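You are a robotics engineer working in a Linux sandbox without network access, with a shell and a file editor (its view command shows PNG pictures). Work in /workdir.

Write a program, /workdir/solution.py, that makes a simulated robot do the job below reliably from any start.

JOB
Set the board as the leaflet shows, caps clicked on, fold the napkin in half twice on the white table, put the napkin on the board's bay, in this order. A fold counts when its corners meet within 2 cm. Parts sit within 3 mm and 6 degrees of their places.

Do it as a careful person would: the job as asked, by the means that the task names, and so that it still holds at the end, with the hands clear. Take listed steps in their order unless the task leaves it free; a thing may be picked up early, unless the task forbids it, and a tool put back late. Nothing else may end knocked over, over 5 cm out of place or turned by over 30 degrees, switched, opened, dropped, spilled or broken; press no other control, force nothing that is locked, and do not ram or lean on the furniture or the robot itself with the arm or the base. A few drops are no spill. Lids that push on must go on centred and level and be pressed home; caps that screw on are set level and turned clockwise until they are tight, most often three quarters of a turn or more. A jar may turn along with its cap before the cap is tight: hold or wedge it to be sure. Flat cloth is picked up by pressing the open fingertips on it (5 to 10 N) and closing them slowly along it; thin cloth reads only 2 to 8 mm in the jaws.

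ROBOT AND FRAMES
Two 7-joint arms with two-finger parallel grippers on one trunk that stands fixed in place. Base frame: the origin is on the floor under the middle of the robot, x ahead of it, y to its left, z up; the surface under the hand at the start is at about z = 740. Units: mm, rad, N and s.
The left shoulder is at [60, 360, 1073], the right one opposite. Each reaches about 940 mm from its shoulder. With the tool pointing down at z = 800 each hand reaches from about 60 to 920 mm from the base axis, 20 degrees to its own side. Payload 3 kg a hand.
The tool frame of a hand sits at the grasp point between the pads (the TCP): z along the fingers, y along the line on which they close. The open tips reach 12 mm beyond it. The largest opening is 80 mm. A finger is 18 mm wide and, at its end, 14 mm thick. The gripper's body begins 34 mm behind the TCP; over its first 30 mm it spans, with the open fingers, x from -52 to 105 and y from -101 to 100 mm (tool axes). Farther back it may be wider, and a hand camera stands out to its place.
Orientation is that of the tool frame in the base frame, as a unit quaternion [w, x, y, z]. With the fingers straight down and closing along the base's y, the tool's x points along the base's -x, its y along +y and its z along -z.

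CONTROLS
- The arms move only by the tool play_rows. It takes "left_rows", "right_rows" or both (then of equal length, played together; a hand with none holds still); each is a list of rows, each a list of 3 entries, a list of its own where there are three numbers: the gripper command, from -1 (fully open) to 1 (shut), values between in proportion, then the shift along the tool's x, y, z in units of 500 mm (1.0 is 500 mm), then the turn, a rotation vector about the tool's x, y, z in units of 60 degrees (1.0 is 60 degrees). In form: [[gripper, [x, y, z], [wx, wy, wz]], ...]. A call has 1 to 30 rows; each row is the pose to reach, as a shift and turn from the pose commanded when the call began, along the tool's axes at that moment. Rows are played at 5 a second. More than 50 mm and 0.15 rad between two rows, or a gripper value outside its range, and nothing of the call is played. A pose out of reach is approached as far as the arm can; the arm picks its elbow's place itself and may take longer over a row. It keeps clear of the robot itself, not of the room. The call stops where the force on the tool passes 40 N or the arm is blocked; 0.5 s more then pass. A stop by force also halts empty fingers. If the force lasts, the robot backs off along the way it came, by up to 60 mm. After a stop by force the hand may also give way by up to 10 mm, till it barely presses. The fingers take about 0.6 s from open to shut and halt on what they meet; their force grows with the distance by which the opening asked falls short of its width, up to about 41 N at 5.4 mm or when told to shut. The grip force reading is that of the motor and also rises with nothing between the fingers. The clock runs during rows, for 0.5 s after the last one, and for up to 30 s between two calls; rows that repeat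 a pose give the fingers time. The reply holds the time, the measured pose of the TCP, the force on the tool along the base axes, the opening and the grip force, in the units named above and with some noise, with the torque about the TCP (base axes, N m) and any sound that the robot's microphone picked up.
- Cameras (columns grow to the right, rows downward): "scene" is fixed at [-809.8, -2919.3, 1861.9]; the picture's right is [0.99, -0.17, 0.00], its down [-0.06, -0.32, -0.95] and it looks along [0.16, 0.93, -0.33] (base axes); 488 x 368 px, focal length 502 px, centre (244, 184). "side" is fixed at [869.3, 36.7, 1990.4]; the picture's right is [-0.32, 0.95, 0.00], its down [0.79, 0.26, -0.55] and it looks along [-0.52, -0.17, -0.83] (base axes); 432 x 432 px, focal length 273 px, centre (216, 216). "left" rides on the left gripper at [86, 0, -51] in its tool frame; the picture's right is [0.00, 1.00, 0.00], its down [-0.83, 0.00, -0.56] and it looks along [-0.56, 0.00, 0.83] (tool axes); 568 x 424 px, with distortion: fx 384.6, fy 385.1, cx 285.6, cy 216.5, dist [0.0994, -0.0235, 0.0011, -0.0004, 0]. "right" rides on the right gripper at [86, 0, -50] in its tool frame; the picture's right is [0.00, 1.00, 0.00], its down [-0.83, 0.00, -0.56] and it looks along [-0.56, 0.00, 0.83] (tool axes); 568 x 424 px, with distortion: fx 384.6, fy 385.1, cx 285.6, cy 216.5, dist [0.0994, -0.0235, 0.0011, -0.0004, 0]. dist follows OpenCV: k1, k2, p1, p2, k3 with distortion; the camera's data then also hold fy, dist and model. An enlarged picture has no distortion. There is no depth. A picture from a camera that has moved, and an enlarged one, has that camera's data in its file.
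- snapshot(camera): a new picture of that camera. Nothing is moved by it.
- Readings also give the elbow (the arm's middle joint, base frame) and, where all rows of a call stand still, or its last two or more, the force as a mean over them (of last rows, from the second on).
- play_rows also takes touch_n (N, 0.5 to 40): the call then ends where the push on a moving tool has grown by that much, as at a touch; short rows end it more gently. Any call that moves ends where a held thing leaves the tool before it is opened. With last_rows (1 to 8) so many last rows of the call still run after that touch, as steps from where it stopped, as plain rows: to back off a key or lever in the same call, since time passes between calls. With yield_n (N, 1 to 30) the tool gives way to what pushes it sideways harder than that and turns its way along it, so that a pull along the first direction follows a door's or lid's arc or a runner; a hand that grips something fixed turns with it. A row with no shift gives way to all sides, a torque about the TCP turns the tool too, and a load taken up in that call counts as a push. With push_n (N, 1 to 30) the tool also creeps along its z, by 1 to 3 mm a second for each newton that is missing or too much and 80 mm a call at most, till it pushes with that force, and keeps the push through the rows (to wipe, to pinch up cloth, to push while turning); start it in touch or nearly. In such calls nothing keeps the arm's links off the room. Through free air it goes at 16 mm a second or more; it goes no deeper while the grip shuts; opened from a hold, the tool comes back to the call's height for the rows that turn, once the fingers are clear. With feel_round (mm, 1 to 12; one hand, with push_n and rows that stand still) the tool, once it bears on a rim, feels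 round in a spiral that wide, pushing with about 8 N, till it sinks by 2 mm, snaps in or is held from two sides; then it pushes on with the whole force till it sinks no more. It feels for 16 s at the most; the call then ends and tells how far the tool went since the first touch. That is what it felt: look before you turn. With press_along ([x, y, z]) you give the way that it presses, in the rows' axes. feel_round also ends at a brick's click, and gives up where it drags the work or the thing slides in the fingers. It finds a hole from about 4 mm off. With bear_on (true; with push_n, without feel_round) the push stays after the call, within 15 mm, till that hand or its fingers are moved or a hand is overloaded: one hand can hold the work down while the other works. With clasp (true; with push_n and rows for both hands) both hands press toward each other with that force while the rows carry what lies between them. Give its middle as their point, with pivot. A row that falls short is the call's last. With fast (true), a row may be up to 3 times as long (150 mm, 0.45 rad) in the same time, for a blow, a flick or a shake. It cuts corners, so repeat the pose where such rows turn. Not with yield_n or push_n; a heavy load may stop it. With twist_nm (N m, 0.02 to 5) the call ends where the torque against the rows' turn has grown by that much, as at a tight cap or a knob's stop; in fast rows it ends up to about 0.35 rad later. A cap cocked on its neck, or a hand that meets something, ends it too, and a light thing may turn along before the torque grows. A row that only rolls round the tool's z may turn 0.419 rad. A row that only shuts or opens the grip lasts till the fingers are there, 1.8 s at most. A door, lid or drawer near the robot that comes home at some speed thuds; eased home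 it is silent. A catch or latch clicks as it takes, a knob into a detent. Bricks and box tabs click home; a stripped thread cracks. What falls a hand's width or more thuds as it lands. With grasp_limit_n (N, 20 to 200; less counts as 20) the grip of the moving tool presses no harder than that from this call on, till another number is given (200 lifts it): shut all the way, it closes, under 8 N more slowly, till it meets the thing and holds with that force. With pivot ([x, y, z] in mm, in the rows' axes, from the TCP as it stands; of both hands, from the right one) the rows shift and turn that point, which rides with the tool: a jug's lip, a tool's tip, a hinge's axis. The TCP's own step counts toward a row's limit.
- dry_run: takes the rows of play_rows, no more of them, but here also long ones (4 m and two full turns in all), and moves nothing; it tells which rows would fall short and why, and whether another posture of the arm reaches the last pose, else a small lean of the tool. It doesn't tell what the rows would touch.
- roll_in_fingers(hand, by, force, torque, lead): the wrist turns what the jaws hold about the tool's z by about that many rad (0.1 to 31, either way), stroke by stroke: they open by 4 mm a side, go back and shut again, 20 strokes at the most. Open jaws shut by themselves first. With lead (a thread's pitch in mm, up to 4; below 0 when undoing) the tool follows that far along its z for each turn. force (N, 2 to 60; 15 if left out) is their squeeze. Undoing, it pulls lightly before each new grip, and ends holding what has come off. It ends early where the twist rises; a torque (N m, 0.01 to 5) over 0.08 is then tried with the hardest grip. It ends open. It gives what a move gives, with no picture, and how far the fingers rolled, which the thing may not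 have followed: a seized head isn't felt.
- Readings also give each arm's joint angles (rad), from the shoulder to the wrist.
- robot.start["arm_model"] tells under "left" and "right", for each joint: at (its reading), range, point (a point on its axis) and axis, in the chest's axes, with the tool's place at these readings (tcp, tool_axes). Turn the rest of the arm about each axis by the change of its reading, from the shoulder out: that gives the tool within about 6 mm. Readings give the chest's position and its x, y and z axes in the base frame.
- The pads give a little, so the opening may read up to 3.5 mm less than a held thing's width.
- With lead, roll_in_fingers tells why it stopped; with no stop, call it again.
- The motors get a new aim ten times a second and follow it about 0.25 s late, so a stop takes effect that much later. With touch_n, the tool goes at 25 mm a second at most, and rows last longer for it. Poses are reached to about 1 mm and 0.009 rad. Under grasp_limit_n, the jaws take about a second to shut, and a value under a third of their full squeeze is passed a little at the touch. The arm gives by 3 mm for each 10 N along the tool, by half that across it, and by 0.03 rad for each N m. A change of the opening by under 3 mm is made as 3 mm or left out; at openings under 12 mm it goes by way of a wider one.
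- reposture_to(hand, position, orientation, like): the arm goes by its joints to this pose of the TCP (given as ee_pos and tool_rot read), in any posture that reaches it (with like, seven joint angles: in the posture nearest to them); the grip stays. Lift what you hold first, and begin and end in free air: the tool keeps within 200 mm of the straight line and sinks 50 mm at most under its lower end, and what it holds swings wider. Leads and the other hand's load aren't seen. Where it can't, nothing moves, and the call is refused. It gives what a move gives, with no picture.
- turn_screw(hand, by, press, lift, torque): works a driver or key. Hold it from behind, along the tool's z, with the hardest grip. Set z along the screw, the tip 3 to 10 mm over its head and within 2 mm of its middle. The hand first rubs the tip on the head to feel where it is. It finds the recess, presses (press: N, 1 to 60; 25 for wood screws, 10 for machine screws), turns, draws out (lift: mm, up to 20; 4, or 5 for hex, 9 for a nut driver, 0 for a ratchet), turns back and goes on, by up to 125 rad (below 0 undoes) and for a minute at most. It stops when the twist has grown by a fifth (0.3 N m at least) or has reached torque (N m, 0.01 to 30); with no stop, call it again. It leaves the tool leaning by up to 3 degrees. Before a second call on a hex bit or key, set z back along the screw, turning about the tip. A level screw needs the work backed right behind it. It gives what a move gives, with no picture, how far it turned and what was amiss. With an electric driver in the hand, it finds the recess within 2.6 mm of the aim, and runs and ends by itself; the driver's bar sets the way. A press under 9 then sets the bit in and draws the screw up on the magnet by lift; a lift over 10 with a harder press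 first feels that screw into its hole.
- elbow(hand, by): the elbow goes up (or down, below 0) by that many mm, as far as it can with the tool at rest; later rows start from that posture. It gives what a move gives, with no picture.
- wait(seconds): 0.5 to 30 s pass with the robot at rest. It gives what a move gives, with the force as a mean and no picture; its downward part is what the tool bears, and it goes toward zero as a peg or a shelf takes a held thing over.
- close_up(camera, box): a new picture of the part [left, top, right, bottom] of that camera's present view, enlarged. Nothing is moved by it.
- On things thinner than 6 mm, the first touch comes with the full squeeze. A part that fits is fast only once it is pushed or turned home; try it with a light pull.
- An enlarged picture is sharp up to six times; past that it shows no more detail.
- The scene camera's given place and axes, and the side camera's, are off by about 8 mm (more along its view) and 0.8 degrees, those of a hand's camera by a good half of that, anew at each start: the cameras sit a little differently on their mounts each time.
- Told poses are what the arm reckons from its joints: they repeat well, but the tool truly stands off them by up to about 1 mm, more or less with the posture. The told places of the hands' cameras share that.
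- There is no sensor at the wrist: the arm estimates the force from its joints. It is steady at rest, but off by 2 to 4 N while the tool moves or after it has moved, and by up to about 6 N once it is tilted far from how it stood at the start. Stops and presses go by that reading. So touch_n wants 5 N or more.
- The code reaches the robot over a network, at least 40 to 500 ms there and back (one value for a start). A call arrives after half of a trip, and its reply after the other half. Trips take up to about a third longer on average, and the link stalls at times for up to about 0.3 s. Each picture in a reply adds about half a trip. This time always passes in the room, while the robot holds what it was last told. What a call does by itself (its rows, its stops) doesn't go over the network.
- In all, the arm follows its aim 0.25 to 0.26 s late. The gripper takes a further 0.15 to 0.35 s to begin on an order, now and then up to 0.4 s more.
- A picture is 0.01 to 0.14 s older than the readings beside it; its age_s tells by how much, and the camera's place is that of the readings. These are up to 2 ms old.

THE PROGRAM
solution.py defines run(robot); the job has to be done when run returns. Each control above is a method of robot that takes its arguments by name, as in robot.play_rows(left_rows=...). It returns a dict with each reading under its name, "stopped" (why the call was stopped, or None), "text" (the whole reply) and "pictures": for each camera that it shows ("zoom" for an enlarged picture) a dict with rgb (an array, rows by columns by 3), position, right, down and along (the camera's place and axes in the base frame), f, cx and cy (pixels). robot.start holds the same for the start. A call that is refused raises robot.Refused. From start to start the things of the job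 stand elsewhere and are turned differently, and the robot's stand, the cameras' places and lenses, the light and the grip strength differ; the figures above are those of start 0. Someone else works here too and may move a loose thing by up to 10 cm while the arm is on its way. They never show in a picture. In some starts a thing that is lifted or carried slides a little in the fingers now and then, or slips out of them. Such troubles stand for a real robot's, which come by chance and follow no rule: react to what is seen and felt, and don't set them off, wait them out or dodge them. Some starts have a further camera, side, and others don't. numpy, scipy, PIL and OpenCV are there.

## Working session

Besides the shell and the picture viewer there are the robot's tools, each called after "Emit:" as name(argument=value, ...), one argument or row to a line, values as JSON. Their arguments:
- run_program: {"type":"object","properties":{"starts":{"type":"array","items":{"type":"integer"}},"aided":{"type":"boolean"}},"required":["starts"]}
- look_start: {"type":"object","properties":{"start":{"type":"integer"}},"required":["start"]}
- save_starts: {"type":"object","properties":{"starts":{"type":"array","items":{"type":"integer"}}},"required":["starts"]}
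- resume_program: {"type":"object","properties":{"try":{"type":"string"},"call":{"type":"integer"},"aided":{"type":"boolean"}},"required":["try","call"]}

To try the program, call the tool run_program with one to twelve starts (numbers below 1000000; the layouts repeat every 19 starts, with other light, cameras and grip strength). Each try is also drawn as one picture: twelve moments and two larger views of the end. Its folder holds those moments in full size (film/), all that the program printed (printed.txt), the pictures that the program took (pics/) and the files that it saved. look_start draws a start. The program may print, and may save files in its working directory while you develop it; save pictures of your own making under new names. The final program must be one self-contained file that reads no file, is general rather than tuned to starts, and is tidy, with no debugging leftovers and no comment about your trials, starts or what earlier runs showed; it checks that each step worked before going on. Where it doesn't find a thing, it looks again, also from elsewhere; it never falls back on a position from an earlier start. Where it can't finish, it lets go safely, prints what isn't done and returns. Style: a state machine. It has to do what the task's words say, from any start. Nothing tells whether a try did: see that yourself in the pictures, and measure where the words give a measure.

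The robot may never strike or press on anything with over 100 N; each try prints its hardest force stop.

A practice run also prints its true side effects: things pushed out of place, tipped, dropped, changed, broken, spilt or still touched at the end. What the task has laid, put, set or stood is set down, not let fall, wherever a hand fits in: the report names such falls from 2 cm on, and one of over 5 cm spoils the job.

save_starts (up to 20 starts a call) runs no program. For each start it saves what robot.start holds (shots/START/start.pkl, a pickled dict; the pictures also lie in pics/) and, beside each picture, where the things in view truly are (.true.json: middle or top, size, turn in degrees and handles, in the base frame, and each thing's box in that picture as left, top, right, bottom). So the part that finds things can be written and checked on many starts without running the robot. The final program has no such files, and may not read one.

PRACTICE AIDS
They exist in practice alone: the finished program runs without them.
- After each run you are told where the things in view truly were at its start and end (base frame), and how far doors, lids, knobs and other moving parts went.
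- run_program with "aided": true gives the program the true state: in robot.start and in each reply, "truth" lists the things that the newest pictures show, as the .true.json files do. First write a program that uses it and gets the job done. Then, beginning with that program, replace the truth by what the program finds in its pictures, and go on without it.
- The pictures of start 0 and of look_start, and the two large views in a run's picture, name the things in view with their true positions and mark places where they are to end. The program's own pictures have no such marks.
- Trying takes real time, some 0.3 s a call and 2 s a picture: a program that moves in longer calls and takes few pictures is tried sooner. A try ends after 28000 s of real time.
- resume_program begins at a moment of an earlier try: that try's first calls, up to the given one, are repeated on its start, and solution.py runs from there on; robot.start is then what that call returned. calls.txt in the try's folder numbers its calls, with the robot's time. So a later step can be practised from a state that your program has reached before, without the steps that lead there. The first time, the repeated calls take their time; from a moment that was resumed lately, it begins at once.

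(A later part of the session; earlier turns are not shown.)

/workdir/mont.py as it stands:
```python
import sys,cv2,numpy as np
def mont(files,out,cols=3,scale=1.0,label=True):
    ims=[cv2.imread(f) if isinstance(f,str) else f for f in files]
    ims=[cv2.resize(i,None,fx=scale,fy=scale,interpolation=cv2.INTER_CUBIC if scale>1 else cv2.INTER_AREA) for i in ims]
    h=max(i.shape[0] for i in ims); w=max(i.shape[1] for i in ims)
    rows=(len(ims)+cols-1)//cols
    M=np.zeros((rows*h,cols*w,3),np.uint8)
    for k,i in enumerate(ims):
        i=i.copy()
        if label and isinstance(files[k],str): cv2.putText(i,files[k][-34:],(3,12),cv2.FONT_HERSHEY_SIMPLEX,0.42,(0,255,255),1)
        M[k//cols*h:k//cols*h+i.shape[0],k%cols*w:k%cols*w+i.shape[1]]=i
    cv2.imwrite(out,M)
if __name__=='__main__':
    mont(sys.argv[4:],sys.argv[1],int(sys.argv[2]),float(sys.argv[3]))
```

Emit:
run_program(
  starts=[0],
  aided=true,
)

```text
start 0: the program ran to its end; ended at 4 s after 14 calls; force stops 0; side effects: none; picture: runs/002_start0/film.png
truly, at the start (base frame, mm): small martini glass middle [675.0, 222.0, 796.0], turned 63.0 degrees; copper cup middle [652.0, -3.0, 761.0], turned 176.0 degrees; olive dish middle [451.0, -311.0, 753.0], turned 174.0 degrees; vermouth atomiser middle [384.0, -330.0, 778.0], turned -99.0 degrees; small carafe middle [777.0, -339.0, 784.0], turned -33.0 degrees; carafe stopper middle [765.0, 179.0, 752.0], turned 30.0 degrees; atomiser cap middle [721.0, -190.0, 752.0], turned -12.0 degrees; napkin middle [478.0, 105.0, 740.0], its own corners [[345.0, 241.0, 741.0], [341.0, -19.0, 742.0], [604.0, -26.0, 741.0], [608.0, 234.0, 741.0]], 100% lying open; white table top [675.0, 410.0, 740.0], turned 90.0 degrees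; board's bay top [450.0, -160.0, 753.0], turned -90.0 degrees; plum bitters bottle middle [607.0, -495.0, 792.0], turned 12.0 degrees; lemon bitters bottle middle [525.0, -495.0, 792.0], turned 12.0 degrees; small holder middle [660.0, 104.0, 746.0], turned -90.0 degrees; orange bitters bottle middle [690.0, -495.0, 792.0], turned 0.0 degrees; martini board middle [515.0, -160.0, 751.0], turned -90.0 degrees; leaflet middle [927.0, -136.0, 873.0], turned -91.0 degrees
truly, at the end (base frame, mm): small martini glass middle [675.0, 222.0, 796.0], turned 63.0 degrees; copper cup middle [652.0, -3.0, 761.0], turned 176.0 degrees; olive dish middle [451.0, -311.0, 753.0], turned 174.0 degrees; vermouth atomiser middle [384.0, -330.0, 778.0], turned -99.0 degrees; small carafe middle [777.0, -339.0, 784.0], turned -33.0 degrees; carafe stopper middle [765.0, 179.0, 752.0], turned 30.0 degrees; napkin middle [478.0, 105.0, 740.0], its own corners [[345.0, 241.0, 741.0], [341.0, -19.0, 742.0], [604.0, -26.0, 741.0], [608.0, 234.0, 741.0]], 100% lying open; white table top [675.0, 410.0, 740.0], turned 90.0 degrees; board's bay top [450.0, -160.0, 753.0], turned -90.0 degrees; small holder middle [660.0, 104.0, 746.0], turned -90.0 degrees; martini board middle [515.0, -160.0, 751.0], turned -90.0 degrees; leaflet middle [927.0, -136.0, 873.0], turned -91.0 degrees
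right [ 640 -136 1030] -> [639.5, -135.6, 1030.7] None 1.6 []
time: 1.6
left_ee_pos: [655.9, 165.6, 1018.8]
left_tool_rot: [0.001, -0.001, 1.0, 0.0]
left_contact_force: [0.1, 0.1, 0.3]
left_torque: [0.05, 0.09, -0.04]
left_grip_width: 80.0
left_gripper_force: 0.1
left_joint angles: [0.218, 0.284, 0.106, 1.831, -0.037, 1.028, 0.34]
left_elbow: [221.2, 315.0, 1353.1]
right_ee_pos: [639.5, -135.6, 1030.7]
right_tool_rot: [0.26, 0.0, 0.966, 0.001]
right_contact_force: [0.2, 1.1, 1.3]
right_torque: [-0.28, -0.1, -0.04]
right_grip_width: 80.0
right_gripper_force: 0.0
right_joint angles: [0.258, 0.103, 0.106, 2.211, -0.532, 0.379, 0.815]
right_elbow: [167.7, -321.9, 1378.9]
right joints allow a turn about the tool's z of: [1.222, -4.538]
chest position: [-0.2, -0.1, 1072.7]
chest axes: [[1.0, 0.0, 0.0001], [0.0, 1.0, 0.0002], [-0.0001, -0.0002, 1.0]]
taken
2.02 times; it has an f, cx and cy of its own {'position': array([ 539.2, -134.9, 1031.8]), 'right': array([-0.0014,  1.    ,  0.0041]), 'down': array([ 0.4345, -0.0031,  0.9007]), 'along': array([ 0.9007,  0.0031, -0.4345]), 'f': 776.1, 'cx': 12.4, 'cy': 93.6, 'age_s': 0.074, 'rgb': (421, 568, 3)}
right [ 600 -136 1110] -> [600.5, -136.9, 1110.1] None 3.1 []
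```

```bash
cd /workdir; ls -R runs/002_start0; cat runs/002_start0/calls.txt; python3 - <<'EOF'
import cv2,glob
from mont import mont
f=sorted(glob.glob('runs/002_start0/pics/*.png'))
print(f)
ims=[cv2.rotate(cv2.imread(x),cv2.ROTATE_180) for x in f if '000_' not in x]
mont(ims[:6],'v/a.png',3,1.1)
mont(ims[6:],'v/b.png',3,1.1)
EOF
```

```text
runs/002_start0:
calls.txt
film
film.png
pics
printed.txt
snap01.pkl
snap02.pkl
solution.py

runs/002_start0/film:
00_0s.png
01_0s.png
02_0s.png
03_0s.png
04_0s.png
05_0s.png
06_4s.png
07_4s.png
08_4s.png
09_4s.png
10_4s.png
11_4s.png

runs/002_start0/pics:
000_left.json
000_left.png
000_right.json
000_right.png
000_scene.json
000_scene.png
000_side.json
000_side.png
002_right.json
002_right.png
003_zoom.json
003_zoom.png
004_zoom.json
004_zoom.png
005_zoom.json
005_zoom.png
006_zoom.json
006_zoom.png
008_right.json
008_right.png
009_zoom.json
009_zoom.png
010_zoom.json
010_zoom.png
011_zoom.json
011_zoom.png
012_zoom.json
012_zoom.png
013_zoom.json
013_zoom.png
014_zoom.json
014_zoom.png
1 1.6 s play_rows
2 1.6 s snapshot
3 1.7 s close_up
4 1.8 s close_up
5 1.9 s close_up
6 2.0 s close_up
7 3.1 s play_rows
8 3.2 s snapshot
9 3.3 s close_up
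10 3.4 s close_up
11 3.5 s close_up
12 3.5 s close_up
13 3.6 s close_up
14 3.7 s close_up
['runs/002_start0/pics/000_left.png', 'runs/002_start0/pics/000_right.png', 'runs/002_start0/pics/000_scene.png', 'runs/002_start0/pics/000_side.png', 'runs/002_start0/pics/002_right.png', 'runs/002_start0/pics/003_zoom.png', 'runs/002_start0/pics/004_zoom.png', 'runs/002_start0/pics/005_zoom.png', 'runs/002_start0/pics/006_zoom.png', 'runs/002_start0/pics/008_right.png', 'runs/002_start0/pics/009_zoom.png', 'runs/002_start0/pics/010_zoom.png', 'runs/002_start0/pics/011_zoom.png', 'runs/002_start0/pics/012_zoom.png', 'runs/002_start0/pics/013_zoom.png', 'runs/002_start0/pics/014_zoom.png']
```

View /workdir/v/a.png

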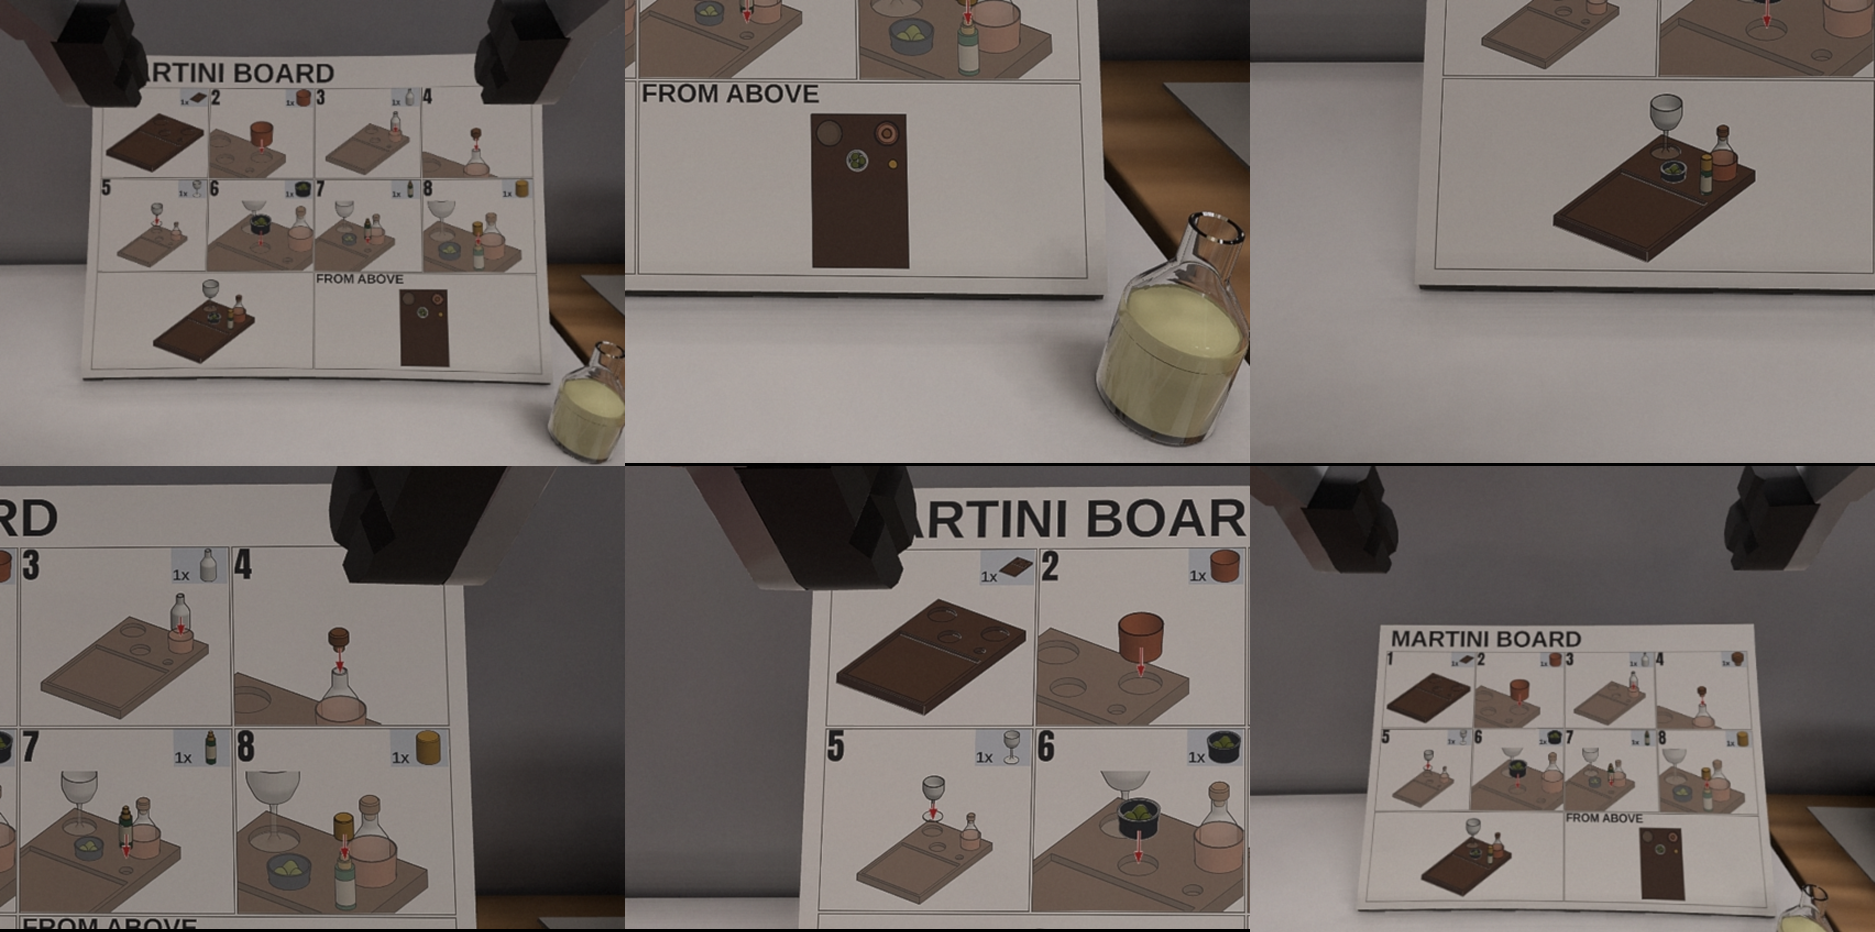

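View /workdir/v/b.png

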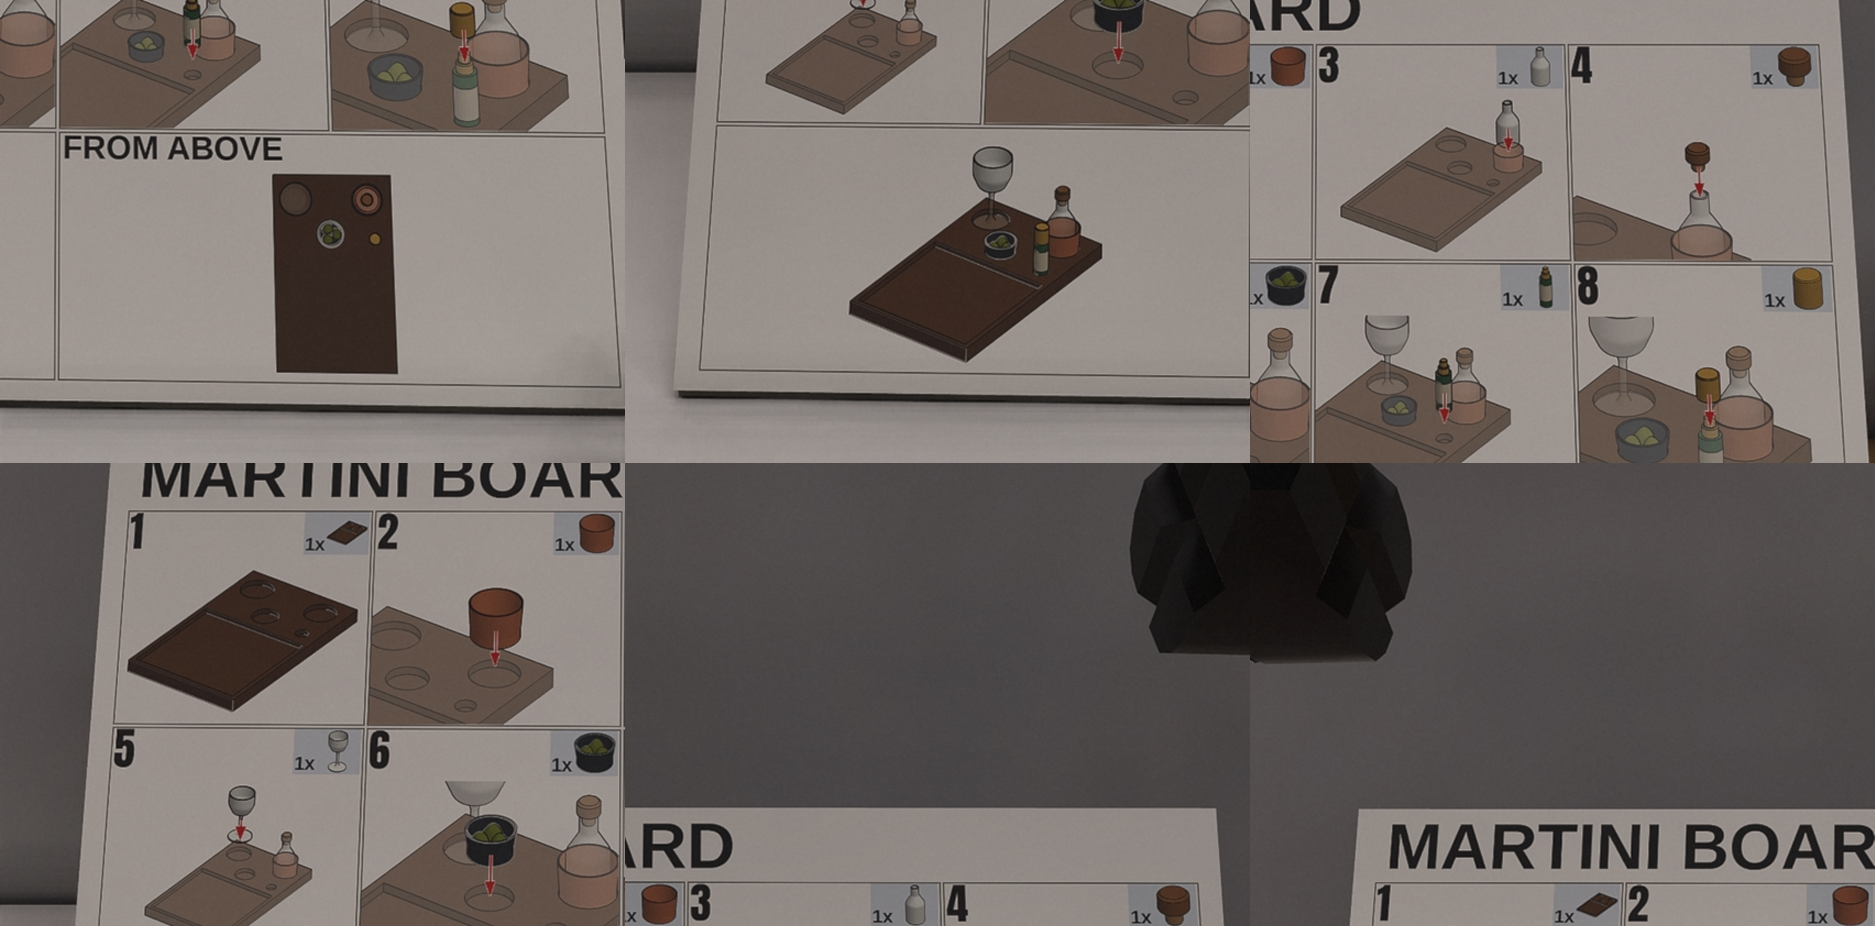

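```bash
cd /workdir; python3 mont.py v/c.png 4 0.85 shots/{7,8,9,10,11,12}/pics/000_{right,left}.png;  python3 mont.py v/d.png 4 0.85 shots/{13,14,15,16,17,18}/pics/000_{right,left}.png; python3 -c "
import pickle
o=pickle.load(open('runs/002_start0/snap01.pkl','rb'))
print(o.keys()); print(o['truth'])"
```

```text
dict_keys(['stopped', 'text', 'taken', 'truth', 'pictures'])
[{'name': 'small martini glass', 'centre': [675.0, 222.0, 796.0], 'size': [58.0, 55.0, 112.0], 'yaw': 63.0, 'tilt': 0, 'foot_top_z': [740.0, 852.0]}, {'name': 'copper cup', 'centre': [652.0, -3.0, 761.0], 'size': [56.0, 56.0, 42.0], 'yaw': 176.0, 'tilt': 0, 'foot_top_z': [740.0, 782.0]}, {'name': 'olive dish', 'centre': [451.0, -311.0, 753.0], 'size': [48.0, 48.0, 27.0], 'yaw': 174.0, 'tilt': 0, 'foot_top_z': [740.0, 767.0]}, {'name': 'vermouth atomiser', 'centre': [384.0, -330.0, 778.0], 'size': [21.0, 21.0, 77.0], 'yaw': -99.0, 'tilt': 0, 'foot_top_z': [740.0, 817.0]}, {'name': 'small carafe', 'centre': [777.0, -339.0, 784.0], 'size': [41.0, 41.0, 88.0], 'yaw': -33.0, 'tilt': 0, 'foot_top_z': [740.0, 828.0]}, {'name': 'carafe stopper', 'centre': [765.0, 179.0, 752.0], 'size': [22.0, 22.0, 24.0], 'yaw': 30.0, 'tilt': 0, 'foot_top_z': [740.0, 764.0]}, {'name': 'napkin', 'centre': [478.0, 105.0, 740.0], 'corners': [[345.0, 241.0, 741.0], [341.0, -19.0, 742.0], [604.0, -26.0, 741.0], [608.0, 234.0, 741.0]], 'top_z': 742.0, 'own_corners': [[345.0, 241.0, 741.0], [341.0, -19.0, 742.0], [604.0, -26.0, 741.0], [608.0, 234.0, 741.0]], 'lies_open': 1.0}, {'name': 'white table', 'top': [675.0, 410.0, 740.0], 'size': [1590.0, 730.0], 'yaw': 90.0}, {'name': "board's bay", 'top': [450.0, -160.0, 753.0], 'size': [192.0, 188.0], 'yaw': -90.0}, {'name': 'small holder', 'centre': [660.0, 104.0, 746.0], 'size': [100.0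, 36.0, 12.0], 'yaw': -90.0, 'tilt': 0, 'foot_top_z': [740.0, 752.0]}, {'name': 'martini board', 'centre': [515.0, -160.0, 751.0], 'size': [210.0, 335.0, 22.0], 'yaw': -90.0, 'tilt': 0, 'foot_top_z': [740.0, 762.0]}, {'name': 'leaflet', 'centre': [927.0, -136.0, 873.0], 'size': [420.0, 193.0, 265.0], 'yaw': -91.0, 'tilt': 0, 'foot_top_z': [740.0, 1005.0]}, {'name': 'plum bitters bottle', 'centre': [607.0, -495.0, 792.0], 'size': [45.0, 45.0, 104.0], 'yaw': 12.0, 'tilt': 0, 'foot_top_z': [740.0, 844.0]}, {'name': 'orange bitters bottle', 'centre': [690.0, -495.0, 792.0], 'size': [45.0, 45.0, 104.0], 'yaw': 0.0, 'tilt': 0, 'foot_top_z': [740.0, 844.0]}]
```

View /workdir/v/c.png

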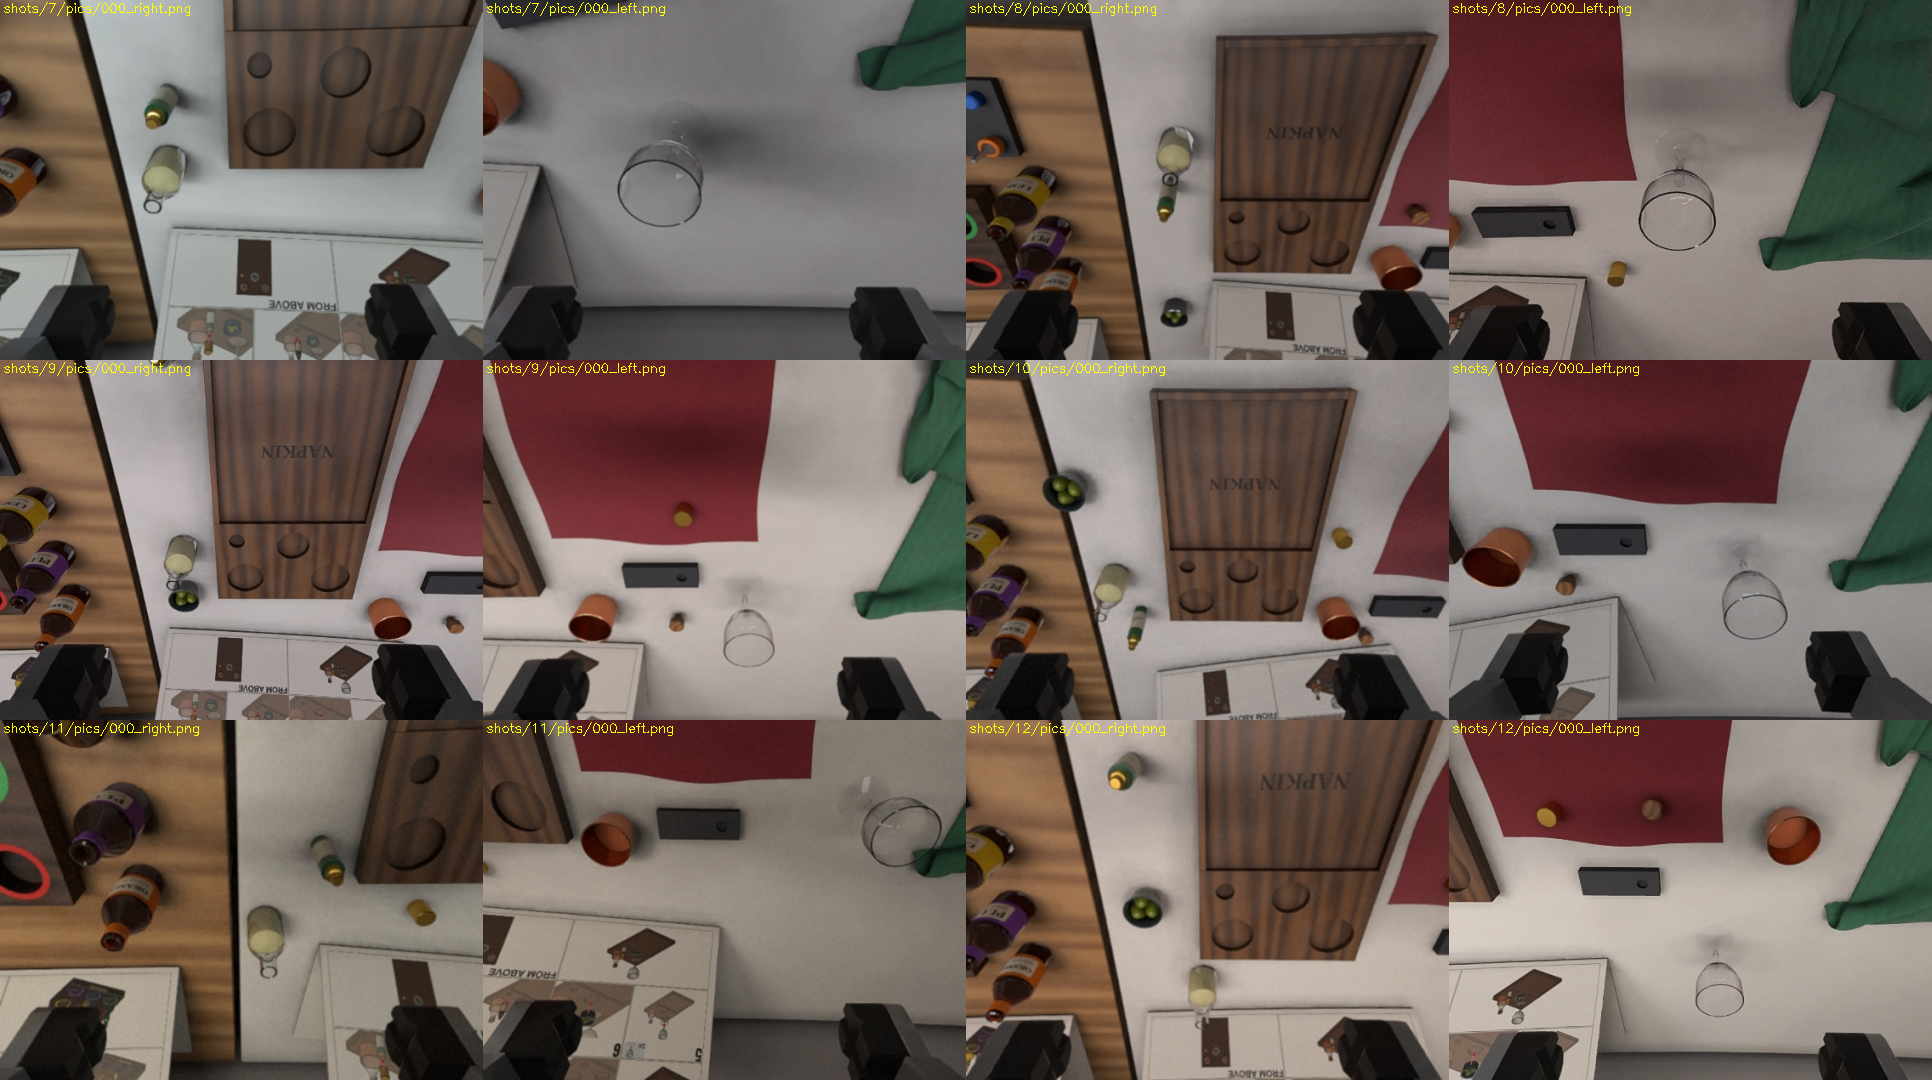

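View /workdir/v/d.png

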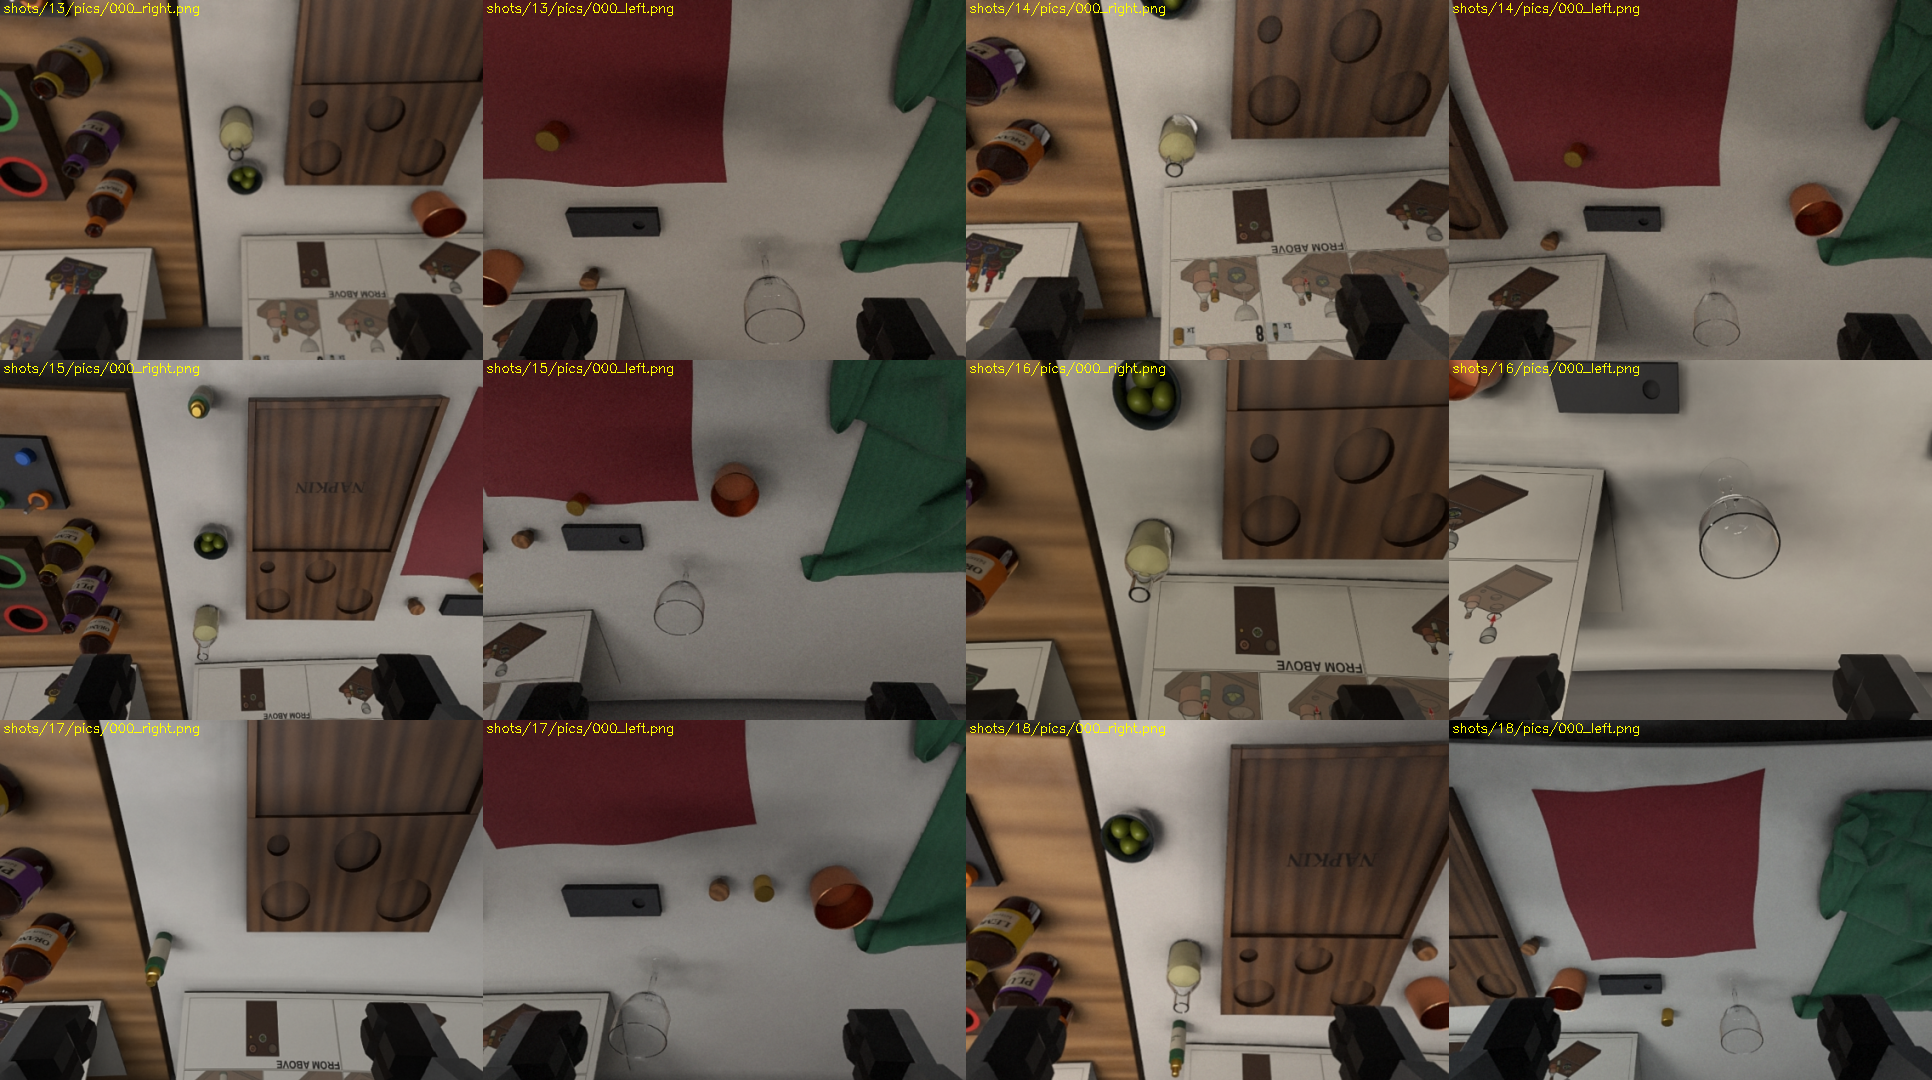

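```bash
cd /workdir
cat > base0.py <<'EOF'
import numpy as np, cv2, pickle, time
from scipy.spatial.transform import Rotation as Rot
np.set_printoptions(suppress=True,precision=1,linewidth=200)
DOWN=np.array([[-1.,0,0],[0,1,0],[0,0,-1]])
def q2R(q): return Rot.from_quat([q[1],q[2],q[3],q[0]]).as_matrix()
def Rz(a): return Rot.from_euler('z',a,degrees=True).as_matrix()
def Ry(a): return Rot.from_euler('y',a,degrees=True).as_matrix()
def Rx(a): return Rot.from_euler('x',a,degrees=True).as_matrix()
def ori(yaw=0,tilt=0,roll=0): return Rz(yaw)@Ry(-tilt)@Rx(roll)@DOWN
def A(*a): return np.array(a,float)
class Bot:
    def __init__(s,robot):
        s.r=robot; s.last=robot.start; s.n=0; s.t0=time.time()
        if 'left_ee_pos' not in s.last: s.last=robot.wait(seconds=0.5)
        s.g={h:(1 if s.last[h+'_grip_width']<10 else 1-s.last[h+'_grip_width']/40) for h in('left','right')}
    def pose(s,h): return np.array(s.last[h+'_ee_pos']),q2R(s.last[h+'_tool_rot'])
    def show(s,tag,hs):
        o=s.last
        print(tag,'t=%.1f real=%.0f'%(o['time'],time.time()-s.t0),o['stopped'],*[f"{h} p={o[h+'_ee_pos']} F={o[h+'_contact_force']} w={o[h+'_grip_width']} gf={o[h+'_gripper_force']}" for h in hs])
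        std=('time','left_','right_','chest','right joints','left joints')
        for l in o['text'].split('\n'):
            if not l.startswith(std): print('     >',l)
    def path(s,paths,tag='path',**kw):
        """paths: hand -> list of (p,R,grip or None)"""
        n=len(next(iter(paths.values())))
        for a in range(0,n,30):
            args={}
            for h,pl in paths.items():
                p0,R0=s.pose(h); rows=[]
                for p,R,g in pl[a:a+30]:
                    if g is not None: s.g[h]=float(g)
                    rows.append([s.g[h],list(R0.T@(np.array(p)-p0)/500),list(Rot.from_matrix(R0.T@R).as_rotvec()/np.radians(60))])
                args[h+'_rows']=rows
            s.last=s.r.play_rows(**args,**kw)
            s.show(tag,paths)
            if s.last['stopped']: break
        return s.last
    def moves(s,goals,step=45,tag='move',**kw):
        n=1; seg={}
        for h,g in goals.items():
            p,R=g[:2]; p0,R0=s.pose(h)
            if R is None: R=R0
            w=Rot.from_matrix(R0.T@R).as_rotvec(); d=np.array(p,float)-p0
            n=int(max(n,np.ceil(np.linalg.norm(d)/step),np.ceil(np.linalg.norm(w)/0.14)))
            seg[h]=p0,R0,d,w,(1-g[2]/40 if len(g)>2 else None)
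        return s.path({h:[(p0+d*k/n,R0@Rot.from_rotvec(w*k/n).as_matrix(),g) for k in range(1,n+1)] for h,(p0,R0,d,w,g) in seg.items()},tag,**kw)
    def move(s,h,p,R=None,w=None,**kw):
        return s.moves({h:(p,R) if w is None else (p,R,w)},**kw)
    def grip(s,hs,widths,**kw):
        if isinstance(hs,str): hs=[hs]
        s.last=s.r.play_rows(**{h+'_rows':[[1-w/40,[0,0,0],[0,0,0]] for w in widths] for h in hs},**kw)
        for h in hs: s.g[h]=1-widths[-1]/40
        s.show('grip',hs)
    def snap(s,c,box=None):
        o=s.r.snapshot(camera=c) if box is None else s.r.close_up(camera=c,box=[int(v) for v in box])
        s.n+=1
        o['state']={k:v for k,v in s.last.items() if k not in('pictures','truth','text')}
        o['cam']=c
        pickle.dump(o,open('snap%03d.pkl'%s.n,'wb'))
        s.truth={t['name']:t for t in o.get('truth',[])}
        if 'napkin' in s.truth: print('   snap',s.n,c,{k:v for k,v in s.truth['napkin'].items() if k in('centre','own_corners','top_z','lies_open')})
        return o
EOF
cat base0.py > solution.py; cat >> solution.py <<'EOF'
def run(robot):
    b=Bot(robot)
    T={t['name']:t for t in robot.start['truth']}
    C=np.array(T['napkin']['own_corners'])[:,:2]
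    c=C.mean(0)
    nr,nl,fr,fl=[C[np.argmax((C-c)@d)] for d in([-1,-1],[-1,1],[1,-1],[1,1])]
    ex=(fr+fl-nr-nl); ex/=np.linalg.norm(ex); ey=np.array([-ex[1],ex[0]]); yaw=np.degrees(np.arctan2(ex[1],ex[0]))
    gr=fr-ex*14+ey*28; gl=fl-ex*14-ey*28
    R=ori(yaw)
    b.moves({'right':([*gr,800],ori(yaw-0),30),'left':([*gl,800],R,30)})
    b.snap('right');b.snap('left')
    b.moves({'right':([*gr,760],R),'left':([*gl,760],R)})
    b.move('right',[*gr,745],R,touch_n=5,step=3)
    b.move('left',[*gl,745],R,touch_n=5,step=3)
    b.snap('right')
    for h in('right','left'):
        b.grip(h,[30]*3+list(np.linspace(30,0,12))+[0,0],push_n=7)
    b.snap('right');b.snap('left');b.snap('side')
    L=(gr-nr)@ex-14
    P={'right':[],'left':[]}
    for a in np.linspace(0,np.pi,25)[1:]:
        for h,g in(('right',gr),('left',gl)):
            P[h].append(([*(g-ex*L*(1-np.cos(a))/2),754+6*a/np.pi+0.8*L/2*np.sin(a)],R,None))
    b.path({h:p[:12] for h,p in P.items()})
    b.snap('right');b.snap('side');b.snap('scene',[320,130,440,220])
    b.path({h:p[12:] for h,p in P.items()})
    b.snap('right');b.snap('left')
    b.grip(['left','right'],[10,20,30,30,30])
    b.moves({h:(b.pose(h)[0]+[0,0,60],R) for h in P},step=10)
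    b.moves({'left':([c[0]+30,c[1]+40,1000],ori(0),80),'right':([500,-250,1000],ori(0),80)})
    b.snap('left')
EOF
```

```text
(no output)
```

Emit:
run_program(
  starts=[6],
  aided=true,
)

```text
start 6: the program ran to its end; ended at 36 s after 23 calls; force stops 0; side effects: none; picture: runs/003_start6/film.png
truly, at the start (base frame, mm): small martini glass middle [814.0, 234.0, 796.0], turned 113.0 degrees; copper cup middle [731.0, -46.0, 761.0], turned 79.0 degrees; olive dish middle [473.0, -387.0, 753.0], turned 62.0 degrees; vermouth atomiser middle [561.0, -405.0, 778.0], turned 94.0 degrees; small carafe middle [714.0, -374.0, 784.0], turned -126.0 degrees; carafe stopper middle [737.0, 184.0, 752.0], turned 158.0 degrees; atomiser cap middle [798.0, 13.0, 752.0], turned -44.0 degrees; napkin middle [521.0, 96.0, 740.0], its own corners [[396.0, 239.0, 741.0], [377.0, -20.0, 742.0], [639.0, -42.0, 741.0], [658.0, 217.0, 741.0]], 100% lying open; white table top [725.0, 360.0, 740.0], turned 90.0 degrees; board's bay top [500.0, -210.0, 753.0], turned -90.0 degrees; martini board middle [565.0, -210.0, 751.0], turned -90.0 degrees; small holder middle [710.0, 54.0, 746.0], turned -90.0 degrees; lemon bitters bottle middle [575.0, -545.0, 792.0], turned 12.0 degrees; orange dasher middle [514.0, -570.0, 772.0], turned 90.0 degrees; plum bitters bottle middle [657.0, -545.0, 792.0], turned 12.0 degrees
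truly, at the end (base frame, mm): small martini glass middle [814.0, 234.0, 796.0], turned 113.0 degrees; copper cup middle [731.0, -46.0, 761.0], turned 79.0 degrees; olive dish middle [473.0, -387.0, 753.0], turned 62.0 degrees; vermouth atomiser middle [561.0, -405.0, 778.0], turned 94.0 degrees; small carafe middle [714.0, -374.0, 784.0], turned -126.0 degrees; carafe stopper middle [737.0, 184.0, 752.0], turned 158.0 degrees; atomiser cap middle [798.0, 13.0, 752.0], turned -44.0 degrees; napkin middle [524.0, 95.0, 740.0], its own corners [[399.0, 238.0, 741.0], [381.0, -21.0, 742.0], [638.0, -41.0, 741.0], [659.0, 213.0, 741.0]], 100% lying open; white table top [725.0, 360.0, 740.0], turned 90.0 degrees; board's bay top [500.0, -210.0, 753.0], turned -90.0 degrees; martini board middle [565.0, -210.0, 751.0], turned -90.0 degrees; small holder middle [710.0, 54.0, 746.0], turned -90.0 degrees; lemon bitters bottle middle [575.0, -545.0, 792.0], turned 12.0 degrees; orange dasher middle [514.0, -570.0, 772.0], turned 90.0 degrees; plum bitters bottle middle [657.0, -545.0, 792.0], turned 12.0 degrees; orange bitters bottle middle [740.0, -545.0, 792.0], turned 0.0 degrees
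] F=[0.1, 1.6, 6.2] w=1.9 gf=0.0
   snap 4 right {'centre': [524.0, 95.0, 740.0], 'top_z': 744.0, 'own_corners': [[399.0, 239.0, 741.0], [381.0, -21.0, 742.0], [638.0, -41.0, 740.0], [660.0, 207.0, 740.0]], 'lies_open': 1.0}
   snap 5 left {'centre': [524.0, 95.0, 740.0], 'top_z': 744.0, 'own_corners': [[399.0, 239.0, 741.0], [381.0, -21.0, 742.0], [638.0, -41.0, 740.0], [660.0, 207.0, 740.0]], 'lies_open': 1.0}
   snap 6 side {'centre': [524.0, 95.0, 740.0], 'top_z': 744.0, 'own_corners': [[399.0, 239.0, 741.0], [381.0, -21.0, 742.0], [638.0, -41.0, 740.0], [660.0, 207.0, 740.0]], 'lies_open': 1.0}
path t=25.7 real=68 None right p=[511.3, -3.7, 850.5] F=[2.5, -4.6, 1.4] w=0.0 gf=28.3 left p=[524.6, 201.7, 849.7] F=[0.3, 4.9, 1.8] w=0.0 gf=28.7
   snap 7 right {'centre': [524.0, 95.0, 740.0], 'top_z': 743.0, 'own_corners': [[399.0, 238.0, 741.0], [381.0, -21.0, 742.0], [638.0, -41.0, 741.0], [659.0, 213.0, 741.0]], 'lies_open': 1.0}
   snap 8 side {'centre': [524.0, 95.0, 740.0], 'top_z': 743.0, 'own_corners': [[399.0, 238.0, 741.0], [381.0, -21.0, 742.0], [638.0, -41.0, 741.0], [659.0, 213.0, 741.0]], 'lies_open': 1.0}
   snap 9 scene {'centre': [524.0, 95.0, 740.0], 'top_z': 743.0, 'own_corners': [[399.0, 238.0, 741.0], [381.0, -21.0, 742.0], [638.0, -41.0, 741.0], [659.0, 213.0, 741.0]], 'lies_open': 1.0}
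path t=29.5 real=74 None right p=[392.4, 4.9, 760.6] F=[3.8, -4.5, 1.0] w=0.0 gf=28.3 left p=[407.0, 210.5, 759.6] F=[-0.3, 4.0, 2.0] w=0.0 gf=28.6
   snap 10 right {'centre': [524.0, 95.0, 740.0], 'top_z': 743.0, 'own_corners': [[399.0, 238.0, 741.0], [381.0, -21.0, 742.0], [638.0, -41.0, 741.0], [659.0, 213.0, 741.0]], 'lies_open': 1.0}
   snap 11 left {'centre': [524.0, 95.0, 740.0], 'top_z': 743.0, 'own_corners': [[399.0, 238.0, 741.0], [381.0, -21.0, 742.0], [638.0, -41.0, 741.0], [659.0, 213.0, 741.0]], 'lies_open': 1.0}
grip t=32.1 real=80 None left p=[407.4, 210.4, 759.5] F=[0.6, 3.7, 2.4] w=30.1 gf=0.0 right p=[392.1, 4.7, 760.7] F=[4.0, -4.8, 1.5] w=30.1 gf=0.1
move t=33.9 real=82 None right p=[392.9, 4.9, 819.8] F=[3.1, -8.5, 1.6] w=30.1 gf=0.1 left p=[406.8, 210.2, 819.1] F=[0.9, 7.5, 0.9] w=30.1 gf=0.1
move t=36.2 real=85 None left p=[550.2, 134.2, 999.0] F=[-0.3, 2.9, 2.0] w=79.7 gf=0.1 right p=[499.7, -242.9, 1006.2] F=[1.6, 0.9, 0.6] w=80.0 gf=0.0
   snap 12 left {'centre': [524.0, 95.0, 740.0], 'top_z': 743.0, 'own_corners': [[399.0, 238.0, 741.0], [381.0, -21.0, 742.0], [638.0, -41.0, 741.0], [659.0, 213.0, 741.0]], 'lies_open': 1.0}
```

```bash
cd /workdir; grep -v snap runs/003_start6/printed.txt | cut -c1-260; python3 mont.py v/a.png 3 1 $(ls runs/003_start6/pics/*.png | grep -v 000_ | head -6)
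```

```text
move t=2.8 real=3 None right p=[627.1, -14.0, 798.8] F=[-0.3, -4.7, -1.1] w=29.4 gf=0.0 left p=[642.5, 192.5, 799.2] F=[3.6, 2.7, 2.8] w=30.1 gf=0.2
move t=4.2 real=7 None right p=[627.6, -13.9, 760.9] F=[0.5, -7.3, 0.9] w=29.4 gf=0.0 left p=[642.3, 191.8, 761.9] F=[3.6, 7.6, 3.3] w=30.1 gf=0.0
move t=5.5 real=9 stopped in row 3 (right hand): the force on the tool changed by as much as was asked; the commanded pose now lies on the row's line, as far along as the tool got right p=[628.0, -12.8, 757.4] F=[3.0, -2.5, 0.1] w=29.4 gf=0.0
     > stopped in row 3 (right hand): the force on the tool changed by as much as was asked; the commanded pose now lies on the row's line, as far along as the tool got
move t=6.5 real=12 stopped in row 2 (left hand): the force on the tool changed by as much as was asked (hand on the other arm); the commanded pose now lies on the row's line, as far along as the tool got left p=[642.0, 192.7, 759.0] F=[1.6, 0.9, 3.2] w=30.1 gf
     > stopped in row 2 (left hand): the force on the tool changed by as much as was asked (hand on the other arm); the commanded pose now lies on the row's line, as far along as the tool got
grip t=11.5 real=28 stopped in row 12 (right hand): the held thing left the tool; the commanded pose is now the measured one right p=[629.3, -13.6, 754.0] F=[2.6, -1.9, 1.4] w=7.1 gf=0.2
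     > stopped in row 12 (right hand): the held thing left the tool; the commanded pose is now the measured one
grip t=21.9 real=58 None left p=[641.7, 192.3, 753.6] F=[0.1, 1.6, 6.2] w=1.9 gf=0.0
path t=25.7 real=68 None right p=[511.3, -3.7, 850.5] F=[2.5, -4.6, 1.4] w=0.0 gf=28.3 left p=[524.6, 201.7, 849.7] F=[0.3, 4.9, 1.8] w=0.0 gf=28.7
path t=29.5 real=74 None right p=[392.4, 4.9, 760.6] F=[3.8, -4.5, 1.0] w=0.0 gf=28.3 left p=[407.0, 210.5, 759.6] F=[-0.3, 4.0, 2.0] w=0.0 gf=28.6
grip t=32.1 real=80 None left p=[407.4, 210.4, 759.5] F=[0.6, 3.7, 2.4] w=30.1 gf=0.0 right p=[392.1, 4.7, 760.7] F=[4.0, -4.8, 1.5] w=30.1 gf=0.1
move t=33.9 real=82 None right p=[392.9, 4.9, 819.8] F=[3.1, -8.5, 1.6] w=30.1 gf=0.1 left p=[406.8, 210.2, 819.1] F=[0.9, 7.5, 0.9] w=30.1 gf=0.1
move t=36.2 real=85 None left p=[550.2, 134.2, 999.0] F=[-0.3, 2.9, 2.0] w=79.7 gf=0.1 right p=[499.7, -242.9, 1006.2] F=[1.6, 0.9, 0.6] w=80.0 gf=0.0
```

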